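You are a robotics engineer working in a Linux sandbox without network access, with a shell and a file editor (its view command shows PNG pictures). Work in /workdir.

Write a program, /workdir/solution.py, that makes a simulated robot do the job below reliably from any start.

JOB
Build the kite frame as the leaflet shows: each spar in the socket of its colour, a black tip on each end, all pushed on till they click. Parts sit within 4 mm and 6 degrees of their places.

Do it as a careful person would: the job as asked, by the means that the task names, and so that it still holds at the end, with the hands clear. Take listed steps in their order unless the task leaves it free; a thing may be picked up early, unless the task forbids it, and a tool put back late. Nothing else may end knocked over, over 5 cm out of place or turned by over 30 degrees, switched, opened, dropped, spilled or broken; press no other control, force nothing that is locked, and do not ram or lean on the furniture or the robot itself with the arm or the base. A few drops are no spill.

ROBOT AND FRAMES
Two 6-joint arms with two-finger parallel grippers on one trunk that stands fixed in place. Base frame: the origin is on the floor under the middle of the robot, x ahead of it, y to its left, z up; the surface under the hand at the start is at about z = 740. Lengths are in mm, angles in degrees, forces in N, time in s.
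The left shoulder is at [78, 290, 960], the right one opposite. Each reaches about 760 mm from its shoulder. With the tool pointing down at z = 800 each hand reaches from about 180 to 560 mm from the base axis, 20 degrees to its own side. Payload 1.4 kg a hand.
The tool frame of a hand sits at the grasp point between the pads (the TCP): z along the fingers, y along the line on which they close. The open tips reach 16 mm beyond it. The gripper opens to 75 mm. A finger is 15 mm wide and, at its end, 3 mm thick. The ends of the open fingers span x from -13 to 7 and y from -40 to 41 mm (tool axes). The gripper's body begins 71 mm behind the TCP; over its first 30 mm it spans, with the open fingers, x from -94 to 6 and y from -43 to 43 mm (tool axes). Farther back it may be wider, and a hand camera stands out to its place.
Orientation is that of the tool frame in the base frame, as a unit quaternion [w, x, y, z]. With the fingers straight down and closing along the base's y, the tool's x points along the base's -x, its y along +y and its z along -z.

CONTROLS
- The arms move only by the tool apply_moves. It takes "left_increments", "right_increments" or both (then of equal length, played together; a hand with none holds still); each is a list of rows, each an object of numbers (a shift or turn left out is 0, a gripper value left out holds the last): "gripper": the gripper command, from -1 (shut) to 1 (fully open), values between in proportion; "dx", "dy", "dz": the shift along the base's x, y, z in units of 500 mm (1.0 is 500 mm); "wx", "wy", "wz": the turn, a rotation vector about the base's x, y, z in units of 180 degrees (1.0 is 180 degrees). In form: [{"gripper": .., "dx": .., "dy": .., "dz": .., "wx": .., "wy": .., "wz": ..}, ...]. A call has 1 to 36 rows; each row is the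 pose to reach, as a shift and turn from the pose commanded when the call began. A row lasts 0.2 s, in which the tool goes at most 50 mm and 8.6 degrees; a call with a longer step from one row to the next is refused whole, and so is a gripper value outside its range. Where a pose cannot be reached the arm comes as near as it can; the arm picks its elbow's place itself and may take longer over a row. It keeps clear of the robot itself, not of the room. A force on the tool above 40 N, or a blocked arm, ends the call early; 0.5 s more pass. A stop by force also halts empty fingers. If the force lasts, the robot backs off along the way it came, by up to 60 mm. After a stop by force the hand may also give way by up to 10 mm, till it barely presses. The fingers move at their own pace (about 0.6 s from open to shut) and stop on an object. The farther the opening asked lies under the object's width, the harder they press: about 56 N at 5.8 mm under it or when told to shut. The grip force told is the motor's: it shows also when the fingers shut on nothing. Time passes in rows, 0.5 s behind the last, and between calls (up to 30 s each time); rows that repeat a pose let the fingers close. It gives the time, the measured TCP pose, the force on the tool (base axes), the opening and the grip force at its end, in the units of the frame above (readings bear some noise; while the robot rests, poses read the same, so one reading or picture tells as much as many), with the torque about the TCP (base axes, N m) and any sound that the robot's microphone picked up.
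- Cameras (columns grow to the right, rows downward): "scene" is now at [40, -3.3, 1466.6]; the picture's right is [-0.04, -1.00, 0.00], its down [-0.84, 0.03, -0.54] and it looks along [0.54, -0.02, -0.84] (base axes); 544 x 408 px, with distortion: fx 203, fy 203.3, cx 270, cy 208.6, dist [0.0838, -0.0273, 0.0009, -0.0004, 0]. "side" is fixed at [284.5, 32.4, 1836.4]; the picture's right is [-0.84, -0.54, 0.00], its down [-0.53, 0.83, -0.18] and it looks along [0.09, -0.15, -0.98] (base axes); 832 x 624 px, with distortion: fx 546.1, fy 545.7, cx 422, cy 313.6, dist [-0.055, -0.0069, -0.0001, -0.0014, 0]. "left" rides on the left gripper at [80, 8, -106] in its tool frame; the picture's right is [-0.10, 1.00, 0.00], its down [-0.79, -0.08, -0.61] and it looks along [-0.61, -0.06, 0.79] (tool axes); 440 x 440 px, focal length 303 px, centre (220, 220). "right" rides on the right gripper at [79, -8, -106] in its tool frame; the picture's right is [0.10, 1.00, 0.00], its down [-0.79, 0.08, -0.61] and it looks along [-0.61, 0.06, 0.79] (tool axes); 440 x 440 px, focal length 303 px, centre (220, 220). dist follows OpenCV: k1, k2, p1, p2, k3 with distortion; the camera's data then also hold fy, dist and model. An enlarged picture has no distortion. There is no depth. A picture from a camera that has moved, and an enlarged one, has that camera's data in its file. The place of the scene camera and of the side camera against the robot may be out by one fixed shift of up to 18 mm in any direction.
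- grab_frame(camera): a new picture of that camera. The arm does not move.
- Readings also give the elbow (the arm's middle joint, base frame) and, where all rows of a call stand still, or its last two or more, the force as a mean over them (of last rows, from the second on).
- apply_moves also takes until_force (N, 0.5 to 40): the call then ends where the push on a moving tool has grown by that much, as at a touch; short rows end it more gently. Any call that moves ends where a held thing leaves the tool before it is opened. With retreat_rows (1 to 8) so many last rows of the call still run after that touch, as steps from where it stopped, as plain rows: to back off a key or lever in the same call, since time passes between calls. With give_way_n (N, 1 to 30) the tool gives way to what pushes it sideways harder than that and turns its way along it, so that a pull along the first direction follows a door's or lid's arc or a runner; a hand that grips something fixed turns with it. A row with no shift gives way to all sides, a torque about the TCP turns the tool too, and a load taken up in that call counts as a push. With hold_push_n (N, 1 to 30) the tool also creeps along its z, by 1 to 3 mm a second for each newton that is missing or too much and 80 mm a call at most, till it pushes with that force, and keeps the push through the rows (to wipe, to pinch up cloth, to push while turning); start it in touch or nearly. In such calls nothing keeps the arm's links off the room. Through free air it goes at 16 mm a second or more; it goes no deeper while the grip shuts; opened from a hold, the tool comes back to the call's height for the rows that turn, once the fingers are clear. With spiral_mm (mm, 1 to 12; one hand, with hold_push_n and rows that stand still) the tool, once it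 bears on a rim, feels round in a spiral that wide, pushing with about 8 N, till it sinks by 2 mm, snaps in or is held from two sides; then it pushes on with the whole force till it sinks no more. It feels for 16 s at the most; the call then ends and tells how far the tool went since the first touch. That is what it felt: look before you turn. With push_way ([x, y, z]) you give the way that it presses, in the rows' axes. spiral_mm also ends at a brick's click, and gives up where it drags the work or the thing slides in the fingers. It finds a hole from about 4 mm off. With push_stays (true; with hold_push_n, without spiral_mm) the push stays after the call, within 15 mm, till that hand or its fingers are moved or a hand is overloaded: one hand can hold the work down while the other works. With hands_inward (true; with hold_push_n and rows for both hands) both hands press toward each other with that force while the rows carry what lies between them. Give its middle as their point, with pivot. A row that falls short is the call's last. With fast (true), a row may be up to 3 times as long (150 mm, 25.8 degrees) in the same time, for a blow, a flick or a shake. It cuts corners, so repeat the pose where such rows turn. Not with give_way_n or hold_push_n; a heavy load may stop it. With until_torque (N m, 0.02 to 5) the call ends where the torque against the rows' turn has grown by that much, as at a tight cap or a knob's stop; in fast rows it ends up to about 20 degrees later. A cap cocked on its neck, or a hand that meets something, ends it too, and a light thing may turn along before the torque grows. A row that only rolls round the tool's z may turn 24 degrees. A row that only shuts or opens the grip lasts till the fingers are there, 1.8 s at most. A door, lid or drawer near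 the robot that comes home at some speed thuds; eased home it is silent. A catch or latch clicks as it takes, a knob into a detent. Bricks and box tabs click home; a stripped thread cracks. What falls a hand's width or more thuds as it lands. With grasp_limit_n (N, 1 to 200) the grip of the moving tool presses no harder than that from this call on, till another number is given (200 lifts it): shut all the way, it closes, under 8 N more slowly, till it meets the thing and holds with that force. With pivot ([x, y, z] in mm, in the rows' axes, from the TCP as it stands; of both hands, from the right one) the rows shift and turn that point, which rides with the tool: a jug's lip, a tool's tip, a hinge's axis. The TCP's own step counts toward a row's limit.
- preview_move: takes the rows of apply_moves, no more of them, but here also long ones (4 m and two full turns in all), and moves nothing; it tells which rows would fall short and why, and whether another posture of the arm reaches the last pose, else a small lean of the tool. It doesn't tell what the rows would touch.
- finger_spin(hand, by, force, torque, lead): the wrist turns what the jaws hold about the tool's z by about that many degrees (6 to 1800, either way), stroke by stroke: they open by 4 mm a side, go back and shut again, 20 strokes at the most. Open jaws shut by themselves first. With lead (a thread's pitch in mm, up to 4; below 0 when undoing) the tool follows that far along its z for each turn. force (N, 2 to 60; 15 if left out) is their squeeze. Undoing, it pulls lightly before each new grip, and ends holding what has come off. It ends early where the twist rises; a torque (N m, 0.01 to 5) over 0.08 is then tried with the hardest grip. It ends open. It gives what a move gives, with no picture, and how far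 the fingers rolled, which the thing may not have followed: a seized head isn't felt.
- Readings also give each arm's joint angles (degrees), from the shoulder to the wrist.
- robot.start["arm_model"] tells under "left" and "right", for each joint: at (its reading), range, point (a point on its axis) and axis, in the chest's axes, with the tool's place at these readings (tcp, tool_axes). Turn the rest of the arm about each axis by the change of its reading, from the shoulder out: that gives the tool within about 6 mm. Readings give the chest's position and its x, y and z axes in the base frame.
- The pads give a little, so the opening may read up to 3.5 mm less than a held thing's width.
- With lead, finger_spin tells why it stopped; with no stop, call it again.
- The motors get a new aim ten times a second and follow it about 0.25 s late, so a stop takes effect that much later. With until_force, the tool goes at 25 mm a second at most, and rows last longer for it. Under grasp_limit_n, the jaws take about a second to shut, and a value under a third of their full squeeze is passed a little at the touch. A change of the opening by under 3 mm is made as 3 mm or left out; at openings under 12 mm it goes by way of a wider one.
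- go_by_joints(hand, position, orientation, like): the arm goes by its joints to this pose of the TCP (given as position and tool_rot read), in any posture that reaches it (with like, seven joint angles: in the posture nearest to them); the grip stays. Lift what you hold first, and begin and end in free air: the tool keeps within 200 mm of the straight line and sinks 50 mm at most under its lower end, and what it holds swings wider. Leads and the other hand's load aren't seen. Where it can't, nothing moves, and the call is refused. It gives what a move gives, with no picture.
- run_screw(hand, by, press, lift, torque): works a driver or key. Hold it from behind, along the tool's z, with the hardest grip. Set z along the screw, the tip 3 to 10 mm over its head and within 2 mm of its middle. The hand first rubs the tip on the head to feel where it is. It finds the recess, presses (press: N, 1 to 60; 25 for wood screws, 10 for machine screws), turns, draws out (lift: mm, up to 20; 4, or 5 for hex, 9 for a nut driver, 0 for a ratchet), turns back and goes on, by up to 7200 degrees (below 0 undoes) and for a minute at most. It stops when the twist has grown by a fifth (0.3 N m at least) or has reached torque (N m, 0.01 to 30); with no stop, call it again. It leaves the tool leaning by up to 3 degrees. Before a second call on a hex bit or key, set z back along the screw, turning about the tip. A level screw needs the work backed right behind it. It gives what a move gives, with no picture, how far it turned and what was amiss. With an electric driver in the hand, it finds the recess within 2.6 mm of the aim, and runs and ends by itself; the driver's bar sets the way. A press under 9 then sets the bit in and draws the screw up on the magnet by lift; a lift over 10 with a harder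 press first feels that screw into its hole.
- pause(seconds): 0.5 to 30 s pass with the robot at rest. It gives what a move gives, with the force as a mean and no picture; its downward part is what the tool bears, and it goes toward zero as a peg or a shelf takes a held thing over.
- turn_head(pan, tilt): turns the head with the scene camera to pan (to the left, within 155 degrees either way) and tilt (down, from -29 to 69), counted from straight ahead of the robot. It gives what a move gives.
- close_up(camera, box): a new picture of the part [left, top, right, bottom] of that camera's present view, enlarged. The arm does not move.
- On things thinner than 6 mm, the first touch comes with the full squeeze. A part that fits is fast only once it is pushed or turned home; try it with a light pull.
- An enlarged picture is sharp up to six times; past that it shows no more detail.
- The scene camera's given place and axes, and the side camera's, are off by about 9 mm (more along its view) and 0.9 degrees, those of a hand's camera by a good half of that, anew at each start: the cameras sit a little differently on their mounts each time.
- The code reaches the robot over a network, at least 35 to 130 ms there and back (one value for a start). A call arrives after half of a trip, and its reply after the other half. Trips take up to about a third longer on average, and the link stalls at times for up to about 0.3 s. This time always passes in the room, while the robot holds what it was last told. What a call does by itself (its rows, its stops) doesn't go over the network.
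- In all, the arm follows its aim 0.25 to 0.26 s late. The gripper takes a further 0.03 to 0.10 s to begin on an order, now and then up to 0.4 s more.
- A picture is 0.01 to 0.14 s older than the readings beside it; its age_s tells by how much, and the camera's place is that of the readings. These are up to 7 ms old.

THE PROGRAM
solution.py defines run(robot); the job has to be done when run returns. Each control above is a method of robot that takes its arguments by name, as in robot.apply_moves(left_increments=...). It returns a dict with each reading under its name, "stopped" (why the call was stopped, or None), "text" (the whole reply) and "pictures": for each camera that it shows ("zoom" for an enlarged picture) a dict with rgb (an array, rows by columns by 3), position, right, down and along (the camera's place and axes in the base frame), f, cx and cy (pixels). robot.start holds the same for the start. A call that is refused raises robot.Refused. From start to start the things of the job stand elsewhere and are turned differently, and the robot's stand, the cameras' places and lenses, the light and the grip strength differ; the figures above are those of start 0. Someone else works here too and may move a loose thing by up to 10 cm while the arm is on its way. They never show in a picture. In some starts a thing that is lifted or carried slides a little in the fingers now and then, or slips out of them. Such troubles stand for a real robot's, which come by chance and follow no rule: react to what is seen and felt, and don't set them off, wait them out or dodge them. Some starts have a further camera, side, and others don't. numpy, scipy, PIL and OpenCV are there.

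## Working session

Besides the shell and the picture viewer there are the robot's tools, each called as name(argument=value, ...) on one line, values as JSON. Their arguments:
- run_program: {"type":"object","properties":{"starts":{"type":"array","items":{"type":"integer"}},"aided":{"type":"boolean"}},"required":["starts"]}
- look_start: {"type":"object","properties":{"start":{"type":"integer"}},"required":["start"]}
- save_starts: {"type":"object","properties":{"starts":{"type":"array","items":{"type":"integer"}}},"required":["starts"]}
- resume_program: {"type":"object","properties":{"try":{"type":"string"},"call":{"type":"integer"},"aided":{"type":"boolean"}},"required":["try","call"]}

Start 0 reads:
time: 0.0
left_position: [300.5, 144.1, 961.7]
left_tool_rot: [0.001, 0.002, 1.0, -0.005]
left_ft_force: [-0.2, 0.0, 0.2]
left_wrist_torque: [-0.05, 0.03, -0.01]
left_gripper_width: 75.0
left_grasp_force: 0.1
left_joint angles: [28.5, 11.1, 0.0, 96.5, 72.0, 89.5, 28.3]
left_elbow: [122.0, 266.0, 1219.0]
right_position: [264.2, -460.1, 1022.1]
right_tool_rot: [0.0, 0.003, 1.0, -0.006]
right_ft_force: [0.4, -0.2, 0.3]
right_wrist_torque: [-0.02, -0.02, 0.0]
right_gripper_width: 75.0
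right_grasp_force: 0.0
right_joint angles: [-32.5, 5.4, 0.0, 89.3, 84.9, 90.6, -32.2]
right_elbow: [98.1, -324.1, 1223.1]
chest position: [-0.1, 0.0, 959.9]
chest axes: [[1.0, -0.0004, 0.0], [0.0004, 1.0, 0.0], [0.0, 0.0, 1.0]]
head pan, tilt: [-2.2, 57.5]
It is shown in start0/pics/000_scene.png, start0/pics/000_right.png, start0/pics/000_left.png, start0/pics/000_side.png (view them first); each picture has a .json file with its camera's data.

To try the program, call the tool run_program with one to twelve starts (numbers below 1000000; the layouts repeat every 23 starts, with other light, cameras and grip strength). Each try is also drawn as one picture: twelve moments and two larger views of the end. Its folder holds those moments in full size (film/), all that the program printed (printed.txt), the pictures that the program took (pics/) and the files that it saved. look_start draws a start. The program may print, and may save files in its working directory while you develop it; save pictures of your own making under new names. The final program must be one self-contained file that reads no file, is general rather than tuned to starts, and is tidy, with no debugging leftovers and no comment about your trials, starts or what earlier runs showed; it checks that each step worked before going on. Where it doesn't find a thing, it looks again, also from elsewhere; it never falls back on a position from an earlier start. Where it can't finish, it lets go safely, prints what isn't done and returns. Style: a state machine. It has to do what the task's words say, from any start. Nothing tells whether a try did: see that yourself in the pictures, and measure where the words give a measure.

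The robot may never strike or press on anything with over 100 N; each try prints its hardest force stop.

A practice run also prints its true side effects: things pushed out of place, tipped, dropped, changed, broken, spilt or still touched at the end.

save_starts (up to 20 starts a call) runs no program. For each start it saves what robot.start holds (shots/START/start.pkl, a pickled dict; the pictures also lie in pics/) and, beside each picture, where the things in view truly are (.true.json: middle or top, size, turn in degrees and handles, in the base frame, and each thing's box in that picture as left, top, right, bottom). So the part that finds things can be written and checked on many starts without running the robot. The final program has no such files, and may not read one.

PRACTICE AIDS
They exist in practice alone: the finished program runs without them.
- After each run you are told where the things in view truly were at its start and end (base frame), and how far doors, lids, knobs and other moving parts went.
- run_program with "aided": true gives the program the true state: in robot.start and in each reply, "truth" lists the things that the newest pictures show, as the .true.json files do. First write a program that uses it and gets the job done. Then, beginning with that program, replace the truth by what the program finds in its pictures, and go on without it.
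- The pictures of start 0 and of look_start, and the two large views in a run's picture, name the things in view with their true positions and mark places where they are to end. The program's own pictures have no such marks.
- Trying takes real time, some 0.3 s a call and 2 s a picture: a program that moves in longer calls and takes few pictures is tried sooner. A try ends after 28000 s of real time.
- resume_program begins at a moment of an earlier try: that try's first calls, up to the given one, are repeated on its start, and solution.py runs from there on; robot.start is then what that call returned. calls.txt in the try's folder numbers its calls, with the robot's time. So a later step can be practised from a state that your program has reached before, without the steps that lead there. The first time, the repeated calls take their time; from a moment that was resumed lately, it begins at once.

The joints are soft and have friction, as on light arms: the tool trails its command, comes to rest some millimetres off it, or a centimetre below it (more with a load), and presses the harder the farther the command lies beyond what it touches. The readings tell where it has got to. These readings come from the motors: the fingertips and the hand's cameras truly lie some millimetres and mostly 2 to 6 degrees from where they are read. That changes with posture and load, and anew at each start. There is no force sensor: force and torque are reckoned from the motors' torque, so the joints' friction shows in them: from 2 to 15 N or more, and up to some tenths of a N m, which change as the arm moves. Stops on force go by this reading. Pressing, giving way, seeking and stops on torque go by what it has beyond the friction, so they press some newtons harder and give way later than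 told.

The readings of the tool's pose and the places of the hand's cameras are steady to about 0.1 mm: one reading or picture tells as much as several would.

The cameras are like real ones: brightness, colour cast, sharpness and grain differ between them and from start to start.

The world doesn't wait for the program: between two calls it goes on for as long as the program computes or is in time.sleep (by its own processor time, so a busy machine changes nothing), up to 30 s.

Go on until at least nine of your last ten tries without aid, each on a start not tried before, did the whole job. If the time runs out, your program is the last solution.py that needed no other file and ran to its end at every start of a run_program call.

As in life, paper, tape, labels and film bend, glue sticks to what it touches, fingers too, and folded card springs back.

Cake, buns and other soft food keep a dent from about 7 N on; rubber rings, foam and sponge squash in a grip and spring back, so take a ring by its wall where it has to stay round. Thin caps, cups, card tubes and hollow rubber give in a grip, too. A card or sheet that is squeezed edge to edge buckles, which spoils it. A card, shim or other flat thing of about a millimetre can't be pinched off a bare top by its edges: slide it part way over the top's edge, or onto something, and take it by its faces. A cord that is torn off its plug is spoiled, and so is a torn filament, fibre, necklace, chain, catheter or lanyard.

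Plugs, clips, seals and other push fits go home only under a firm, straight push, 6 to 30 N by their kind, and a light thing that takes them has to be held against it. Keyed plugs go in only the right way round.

```bash
cd /workdir; ls -laR . | head -50; cat start0/pics/*.json; nproc; python3 -c "import cv2, scipy, numpy; print(cv2.__version__, scipy.__version__, numpy.__version__)"
```

```text
.:
total 16
drwxr-xr-x  4 agent agent 4096 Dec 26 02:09 .
drwxr-xr-x 22 root  root  4096 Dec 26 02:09 ..
drwxr-xr-x  2 agent agent 4096 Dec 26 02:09 pics
drwxr-xr-x  3 agent agent 4096 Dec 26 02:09 start0

./pics:
total 8
drwxr-xr-x 2 agent agent 4096 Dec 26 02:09 .
drwxr-xr-x 4 agent agent 4096 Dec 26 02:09 ..

./start0:
total 12
drwxr-xr-x 3 agent agent 4096 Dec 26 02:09 .
drwxr-xr-x 4 agent agent 4096 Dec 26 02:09 ..
drwxr-xr-x 2 agent agent 4096 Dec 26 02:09 pics

./start0/pics:
total 1484
drwxr-xr-x 2 agent agent   4096 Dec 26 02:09 .
drwxr-xr-x 3 agent agent   4096 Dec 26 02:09 ..
-rw-r--r-- 1 agent agent    197 Jan  1  1970 000_left.json
-rw-r--r-- 1 agent agent 238872 Jan  1  1970 000_left.png
-rw-r--r-- 1 agent agent    198 Jan  1  1970 000_right.json
-rw-r--r-- 1 agent agent 277145 Jan  1  1970 000_right.png
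-rw-r--r-- 1 agent agent    273 Jan  1  1970 000_scene.json
-rw-r--r-- 1 agent agent 330346 Jan  1  1970 000_scene.png
-rw-r--r-- 1 agent agent    275 Jan  1  1970 000_side.json
-rw-r--r-- 1 agent agent 640753 Jan  1  1970 000_side.png
{"position": [221.1, 153.6, 1068.6], "right": [0.1016, 0.9948, -0.0109], "down": [0.785, -0.0734, 0.6151], "along": [0.6111, -0.0711, -0.7883], "f": 302.7, "cx": 220.0, "cy": 220.0, "age_s": 0.035}{"position": [184.5, -465.8, 1128.5], "right": [-0.0916, 0.9957, -0.0118], "down": [0.7874, 0.0796, 0.6114], "along": [0.6097, 0.0467, -0.7913], "f": 302.7, "cx": 220.0, "cy": 220.0, "age_s": 0.029}{"position": [40.0, -3.3, 1466.6], "right": [-0.0389, -0.9992, 0.0], "down": [-0.8424, 0.0328, -0.5379], "along": [0.5375, -0.0209, -0.843], "f": 203.0, "cx": 270.0, "cy": 208.6, "fy": 203.3, "dist": [0.0838, -0.0273, 0.0009, -0.0004, 0], "model": "radial", "age_s": 0.042}{"position": [284.5, 32.4, 1836.4], "right": [-0.8427, -0.5383, 0.0], "down": [-0.5299, 0.8296, -0.176], "along": [0.0947, -0.1483, -0.9844], "f": 546.1, "cx": 422.0, "cy": 313.6, "fy": 545.7, "dist": [-0.055, -0.0069, -0.0001, -0.0014, 0], "model": "radial", "age_s": 0.048}2
4.12.0 1.16.1 2.3.5
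```

View /workdir/start0/pics/000_scene.png

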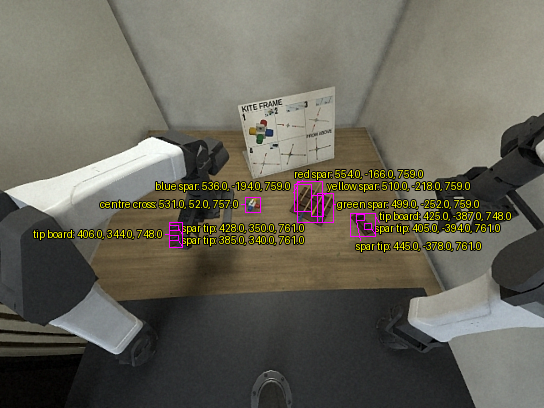

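View /workdir/start0/pics/000_side.png

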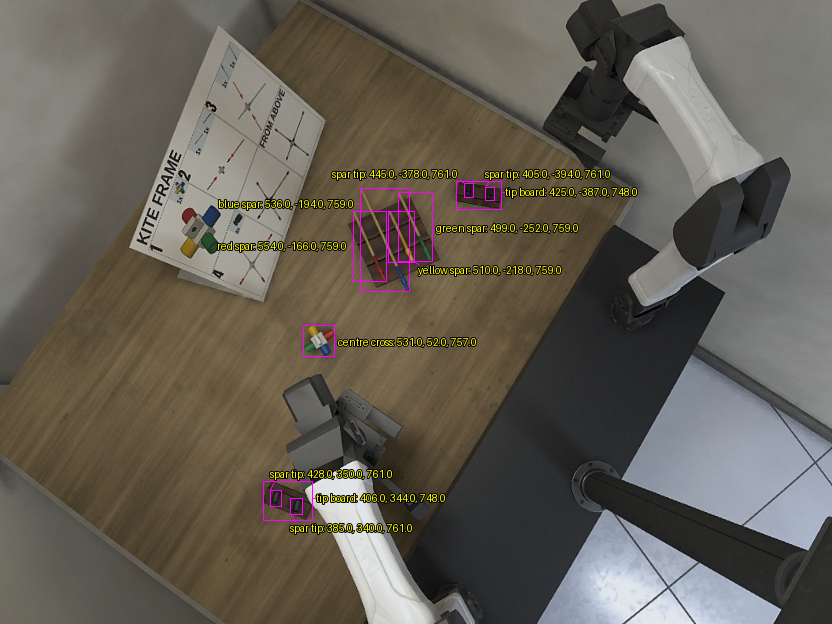

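View /workdir/start0/pics/000_left.png

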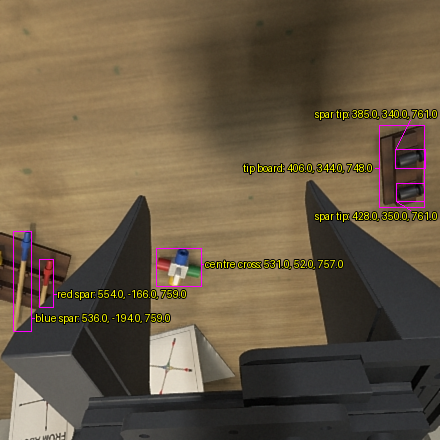

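View /workdir/start0/pics/000_right.png

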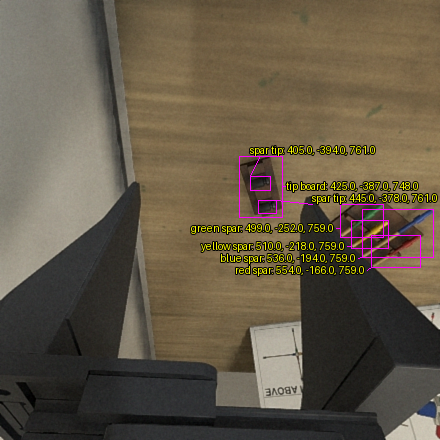

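save_starts(starts=[0,1,2,3,4,5,6,7,8,9,10,11])

```text
shots/0: start.pkl, pics/000_scene.true.json, pics/000_right.true.json, pics/000_left.true.json, pics/000_side.true.json
shots/1: start.pkl, pics/000_scene.true.json, pics/000_right.true.json, pics/000_left.true.json, pics/000_side.true.json
shots/2: start.pkl, pics/000_scene.true.json, pics/000_right.true.json, pics/000_left.true.json, pics/000_side.true.json
shots/3: start.pkl, pics/000_scene.true.json, pics/000_right.true.json, pics/000_left.true.json, pics/000_side.true.json
shots/4: start.pkl, pics/000_scene.true.json, pics/000_right.true.json, pics/000_left.true.json, pics/000_side.true.json
shots/5: start.pkl, pics/000_scene.true.json, pics/000_right.true.json, pics/000_left.true.json, pics/000_side.true.json
shots/6: start.pkl, pics/000_scene.true.json, pics/000_right.true.json, pics/000_left.true.json, pics/000_side.true.json
shots/7: start.pkl, pics/000_scene.true.json, pics/000_right.true.json, pics/000_left.true.json, pics/000_side.true.json
shots/8: start.pkl, pics/000_scene.true.json, pics/000_right.true.json, pics/000_left.true.json, pics/000_side.true.json
shots/9: start.pkl, pics/000_scene.true.json, pics/000_right.true.json, pics/000_left.true.json, pics/000_side.true.json
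shots/10: start.pkl, pics/000_scene.true.json, pics/000_right.true.json, pics/000_left.true.json, pics/000_side.true.json
shots/11: start.pkl, pics/000_scene.true.json, pics/000_right.true.json, pics/000_left.true.json, pics/000_side.true.json
```

save_starts(starts=[12,13,14,15,16,17,18,19,20,21,22])

```text
shots/12: start.pkl, pics/000_scene.true.json, pics/000_right.true.json, pics/000_left.true.json, pics/000_side.true.json
shots/13: start.pkl, pics/000_scene.true.json, pics/000_right.true.json, pics/000_left.true.json, pics/000_side.true.json
shots/14: start.pkl, pics/000_scene.true.json, pics/000_right.true.json, pics/000_left.true.json, pics/000_side.true.json
shots/15: start.pkl, pics/000_scene.true.json, pics/000_right.true.json, pics/000_left.true.json, pics/000_side.true.json
shots/16: start.pkl, pics/000_scene.true.json, pics/000_right.true.json, pics/000_left.true.json, pics/000_side.true.json
shots/17: start.pkl, pics/000_scene.true.json, pics/000_right.true.json, pics/000_left.true.json, pics/000_side.true.json
shots/18: start.pkl, pics/000_scene.true.json, pics/000_right.true.json, pics/000_left.true.json, pics/000_side.true.json
shots/19: start.pkl, pics/000_scene.true.json, pics/000_right.true.json, pics/000_left.true.json, pics/000_side.true.json
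shots/20: start.pkl, pics/000_scene.true.json, pics/000_right.true.json, pics/000_left.true.json, pics/000_side.true.json
shots/21: start.pkl, pics/000_scene.true.json, pics/000_right.true.json, pics/000_left.true.json, pics/000_side.true.json
shots/22: start.pkl, pics/000_scene.true.json, pics/000_right.true.json, pics/000_left.true.json, pics/000_side.true.json
```

```bash
cd /workdir; ls shots/0 shots/0/pics; cat shots/0/pics/000_side.true.json; python3 -c "
import pickle
d=pickle.load(open('shots/0/start.pkl','rb'))
for k,v in d.items():
    if k=='pictures':
        for c,p in v.items(): print(c,{a:(b.shape if a=='rgb' else b) for a,b in p.items()})
    else: print(k,':',v)
"
```

```text
shots/0:
pics
start.pkl

shots/0/pics:
000_left.json
000_left.png
000_left.true.json
000_right.json
000_right.png
000_right.true.json
000_scene.json
000_scene.png
000_scene.true.json
000_side.json
000_side.png
000_side.true.json
{"time_s": 0.0, "things": [{"name": "centre cross", "centre": [531.0, 52.0, 757.0], "size": [64.0, 64.0, 34.0], "yaw": 156.0, "tilt": 0, "foot_top_z": [740.0, 774.0], "box": [303, 325, 334, 356]}, {"name": "yellow spar", "centre": [510.0, -218.0, 759.0], "size": [10.0, 10.0, 116.0], "yaw": -123.0, "tilt": 90, "foot_top_z": [753.0, 765.0], "box": [388, 211, 414, 262]}, {"name": "spar tip", "centre": [385.0, 340.0, 761.0], "size": [14.0, 14.0, 26.0], "yaw": 12.0, "tilt": 90, "foot_top_z": [753.0, 769.0], "box": [290, 498, 302, 514]}, {"name": "blue spar", "centre": [536.0, -194.0, 759.0], "size": [10.0, 10.0, 241.0], "yaw": -123.0, "tilt": 90, "foot_top_z": [753.0, 765.0], "box": [360, 188, 409, 291]}, {"name": "spar tip", "centre": [405.0, -394.0, 761.0], "size": [14.0, 14.0, 26.0], "yaw": 22.0, "tilt": 90, "foot_top_z": [753.0, 769.0], "box": [485, 187, 494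, 200]}, {"name": "red spar", "centre": [554.0, -166.0, 759.0], "size": [10.0, 10.0, 161.0], "yaw": -123.0, "tilt": 90, "foot_top_z": [752.0, 765.0], "box": [353, 211, 386, 281]}, {"name": "spar tip", "centre": [428.0, 350.0, 761.0], "size": [14.0, 14.0, 26.0], "yaw": 12.0, "tilt": 90, "foot_top_z": [753.0, 769.0], "box": [270, 490, 281, 506]}, {"name": "green spar", "centre": [499.0, -252.0, 759.0], "size": [10.0, 10.0, 161.0], "yaw": -123.0, "tilt": 90, "foot_top_z": [752.0, 765.0], "box": [398, 192, 432, 261]}, {"name": "spar tip", "centre": [445.0, -378.0, 761.0], "size": [14.0, 14.0, 26.0], "yaw": 22.0, "tilt": 90, "foot_top_z": [753.0, 769.0], "box": [464, 183, 473, 197]}, {"name": "tip board", "centre": [406.0, 344.0, 748.0], "size": [44.0, 92.0, 16.0], "yaw": -77.0, "tilt": 0, "foot_top_z": [740.0, 756.0], "box": [263, 481, 312, 520]}, {"name": "tip board", "centre": [425.0, -387.0, 748.0], "size": [44.0, 92.0, 16.0], "yaw": -68.0, "tilt": 0, "foot_top_z": [740.0, 756.0], "box": [456, 181, 501, 209]}]}stopped : None
text : time: 0.0
left_position: [300.5, 144.1, 961.7]
left_tool_rot: [0.001, 0.002, 1.0, -0.005]
left_ft_force: [-0.2, 0.0, 0.2]
left_wrist_torque: [-0.05, 0.03, -0.01]
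left_gripper_width: 75.0
left_grasp_force: 0.1
left_joint angles: [28.5, 11.1, 0.0, 96.5, 72.0, 89.5, 28.3]
left_elbow: [122.0, 266.0, 1219.0]
right_position: [264.2, -460.1, 1022.1]
right_tool_rot: [0.0, 0.003, 1.0, -0.006]
right_ft_force: [0.4, -0.2, 0.3]
right_wrist_torque: [-0.02, -0.02, 0.0]
right_gripper_width: 75.0
right_grasp_force: 0.0
right_joint angles: [-32.5, 5.4, 0.0, 89.3, 84.9, 90.6, -32.2]
right_elbow: [98.1, -324.1, 1223.1]
chest position: [-0.1, 0.0, 959.9]
chest axes: [[1.0, -0.0004, 0.0], [0.0004, 1.0, 0.0], [0.0, 0.0, 1.0]]
head pan, tilt: [-2.2, 57.5]
time : 0.0
left_position : [300.5, 144.1, 961.7]
left_tool_rot : [0.001, 0.002, 1.0, -0.005]
left_ft_force : [-0.2, 0.0, 0.2]
left_wrist_torque : [-0.05, 0.03, -0.01]
left_gripper_width : 75.0
left_grasp_force : 0.1
left_joint angles : [28.5, 11.1, 0.0, 96.5, 72.0, 89.5, 28.3]
left_elbow : [122.0, 266.0, 1219.0]
right_position : [264.2, -460.1, 1022.1]
right_tool_rot : [0.0, 0.003, 1.0, -0.006]
right_ft_force : [0.4, -0.2, 0.3]
right_wrist_torque : [-0.02, -0.02, 0.0]
right_gripper_width : 75.0
right_grasp_force : 0.0
right_joint angles : [-32.5, 5.4, 0.0, 89.3, 84.9, 90.6, -32.2]
right_elbow : [98.1, -324.1, 1223.1]
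chest position : [-0.1, 0.0, 959.9]
chest axes : [[1.0, -0.0004, 0.0], [0.0004, 1.0, 0.0], [0.0, 0.0, 1.0]]
head pan, tilt : [-2.2, 57.5]
scene {'position': array([  40. ,   -3.3, 1466.6]), 'right': array([-0.0389, -0.9992,  0.    ]), 'down': array([-0.8424,  0.0328, -0.5379]), 'along': array([ 0.5375, -0.0209, -0.843 ]), 'f': 203.0, 'cx': 270.0, 'cy': 208.6, 'fy': 203.3, 'dist': array([ 0.0838, -0.0273,  0.0009, -0.0004,  0.    ]), 'model': 'radial', 'age_s': 0.042, 'rgb': (408, 544, 3)}
right {'position': array([ 184.5, -465.8, 1128.5]), 'right': array([-0.0916,  0.9957, -0.0118]), 'down': array([0.7874, 0.0796, 0.6114]), 'along': array([ 0.6097,  0.0467, -0.7913]), 'f': 302.7, 'cx': 220.0, 'cy': 220.0, 'age_s': 0.029, 'rgb': (440, 440, 3)}
left {'position': array([ 221.1,  153.6, 1068.6]), 'right': array([ 0.1016,  0.9948, -0.0109]), 'down': array([ 0.785 , -0.0734,  0.6151]), 'along': array([ 0.6111, -0.0711, -0.7883]), 'f': 302.7, 'cx': 220.0, 'cy': 220.0, 'age_s': 0.035, 'rgb': (440, 440, 3)}
side {'position': array([ 284.5,   32.4, 1836.4]), 'right': array([-0.8427, -0.5383,  0.    ]), 'down': array([-0.5299,  0.8296, -0.176 ]), 'along': array([ 0.0947, -0.1483, -0.9844]), 'f': 546.1, 'cx': 422.0, 'cy': 313.6, 'fy': 545.7, 'dist': array([-0.055 , -0.0069, -0.0001, -0.0014,  0.    ]), 'model': 'radial', 'age_s': 0.048, 'rgb': (624, 832, 3)}
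arm_model : {'left': {'at': [28.48, 11.12, 0.0, 96.49, 71.99, 89.48, 28.28], 'range': [[-148.0, 173.0], [-88.0, 118.0], [0.0, 0.0], [2.0, 175.0], [-88.0, 88.0], [2.0, 178.0], [-118.0, 118.0]], 'point': [[60.0, 300.0, -40.9], [77.6, 290.4, 0.0], [77.6, 290.4, 0.0], [122.3, 266.2, 259.0], [343.5, 146.2, 242.1], [378.7, 127.1, 168.4], [344.1, 145.5, 132.8]], 'axis': [[0.0, 0.0, -1.0], [0.4768, 0.879, 0.0], [0.0, 0.0, 0.0], [0.4768, 0.879, 0.0], [0.4768, 0.879, 0.0], [0.879, -0.4768, 0.007], [-0.0018, 0.0113, 0.9999]], 'slides': [False, False, False, False, False, False, False], 'tcp': [300.3, 144.2, 1.7], 'tool_axes': [[-1.0, 0.0034, -0.0019], [0.0034, 0.9999, -0.0113], [0.0018, -0.0113, -0.9999]]}, 'right': {'at': [-32.49, 5.42, 0.0, 89.33, 84.92, 90.59, -32.19], 'range': [[-148.0, 173.0], [-88.0, 118.0], [0.0, 0.0], [2.0, 175.0], [-88.0, 88.0], [2.0, 178.0], [-118.0, 118.0]], 'point': [[60.0, -300.0, -40.9], [76.9, -310.7, 0.0], [76.9, -310.7, 0.0], [97.9, -324.1, 262.8], [308.0, -458.0, 302.3], [341.7, -479.4, 228.6], [308.4, -458.6, 193.0]], 'axis': [[0.0, 0.0, 1.0], [0.5372, 0.8435, 0.0], [0.0, 0.0, 0.0], [0.5372, 0.8435, 0.0], [0.5372, 0.8435, 0.0], [-0.8434, 0.5372, -0.0057], [-0.0007, -0.0118, -0.9999]], 'slides': [False, False, False, False, False, False, False], 'tcp': [264.3, -459.9, 62.1], 'tool_axes': [[-1.0, 0.0054, 0.0006], [0.0053, 0.9999, -0.0118], [-0.0007, -0.0118, -0.9999]]}}
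```

```bash
cd /workdir; cat > summ.py <<'E'
import pickle, json, glob
for s in range(23):
    d=pickle.load(open(f'shots/{s}/start.pkl','rb'))
    print('---',s,[c for c in ('scene','side','left','right') if c in d.get('pictures',d)], d['left_position'],d['right_position'],d['head pan, tilt'],d['chest position'])
    th={}
    for f in glob.glob(f'shots/{s}/pics/*.true.json'):
        for t in json.load(open(f))['things']:
            th[(t['name'],tuple(t['centre']))]=t
    for k in sorted(th):
        t=th[k]; print('   ',t['name'],t['centre'],t['size'],t['yaw'],t['tilt'],t['foot_top_z'])
E
python3 summ.py
```

```text
--- 0 ['scene', 'side', 'left', 'right'] [300.5, 144.1, 961.7] [264.2, -460.1, 1022.1] [-2.2, 57.5] [-0.1, 0.0, 959.9]
    blue spar [536.0, -194.0, 759.0] [10.0, 10.0, 241.0] -123.0 90 [753.0, 765.0]
    centre cross [531.0, 52.0, 757.0] [64.0, 64.0, 34.0] 156.0 0 [740.0, 774.0]
    green spar [499.0, -252.0, 759.0] [10.0, 10.0, 161.0] -123.0 90 [752.0, 765.0]
    red spar [554.0, -166.0, 759.0] [10.0, 10.0, 161.0] -123.0 90 [752.0, 765.0]
    spar tip [385.0, 340.0, 761.0] [14.0, 14.0, 26.0] 12.0 90 [753.0, 769.0]
    spar tip [405.0, -394.0, 761.0] [14.0, 14.0, 26.0] 22.0 90 [753.0, 769.0]
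    spar tip [428.0, 350.0, 761.0] [14.0, 14.0, 26.0] 12.0 90 [753.0, 769.0]
    spar tip [445.0, -378.0, 761.0] [14.0, 14.0, 26.0] 22.0 90 [753.0, 769.0]
    tip board [406.0, 344.0, 748.0] [44.0, 92.0, 16.0] -77.0 0 [740.0, 756.0]
    tip board [425.0, -387.0, 748.0] [44.0, 92.0, 16.0] -68.0 0 [740.0, 756.0]
    yellow spar [510.0, -218.0, 759.0] [10.0, 10.0, 116.0] -123.0 90 [753.0, 765.0]Traceback (most recent call last):
  File "/workdir/summ.py", line 4, in <module>
    print('---',s,[c for c in ('scene','side','left','right') if c in d.get('pictures',d)], d['left_position'],d['right_position'],d['head pan, tilt'],d['chest position'])
                                                                                                                                   ~^^^^^^^^^^^^^^^^^^
KeyError: 'head pan, tilt'
```

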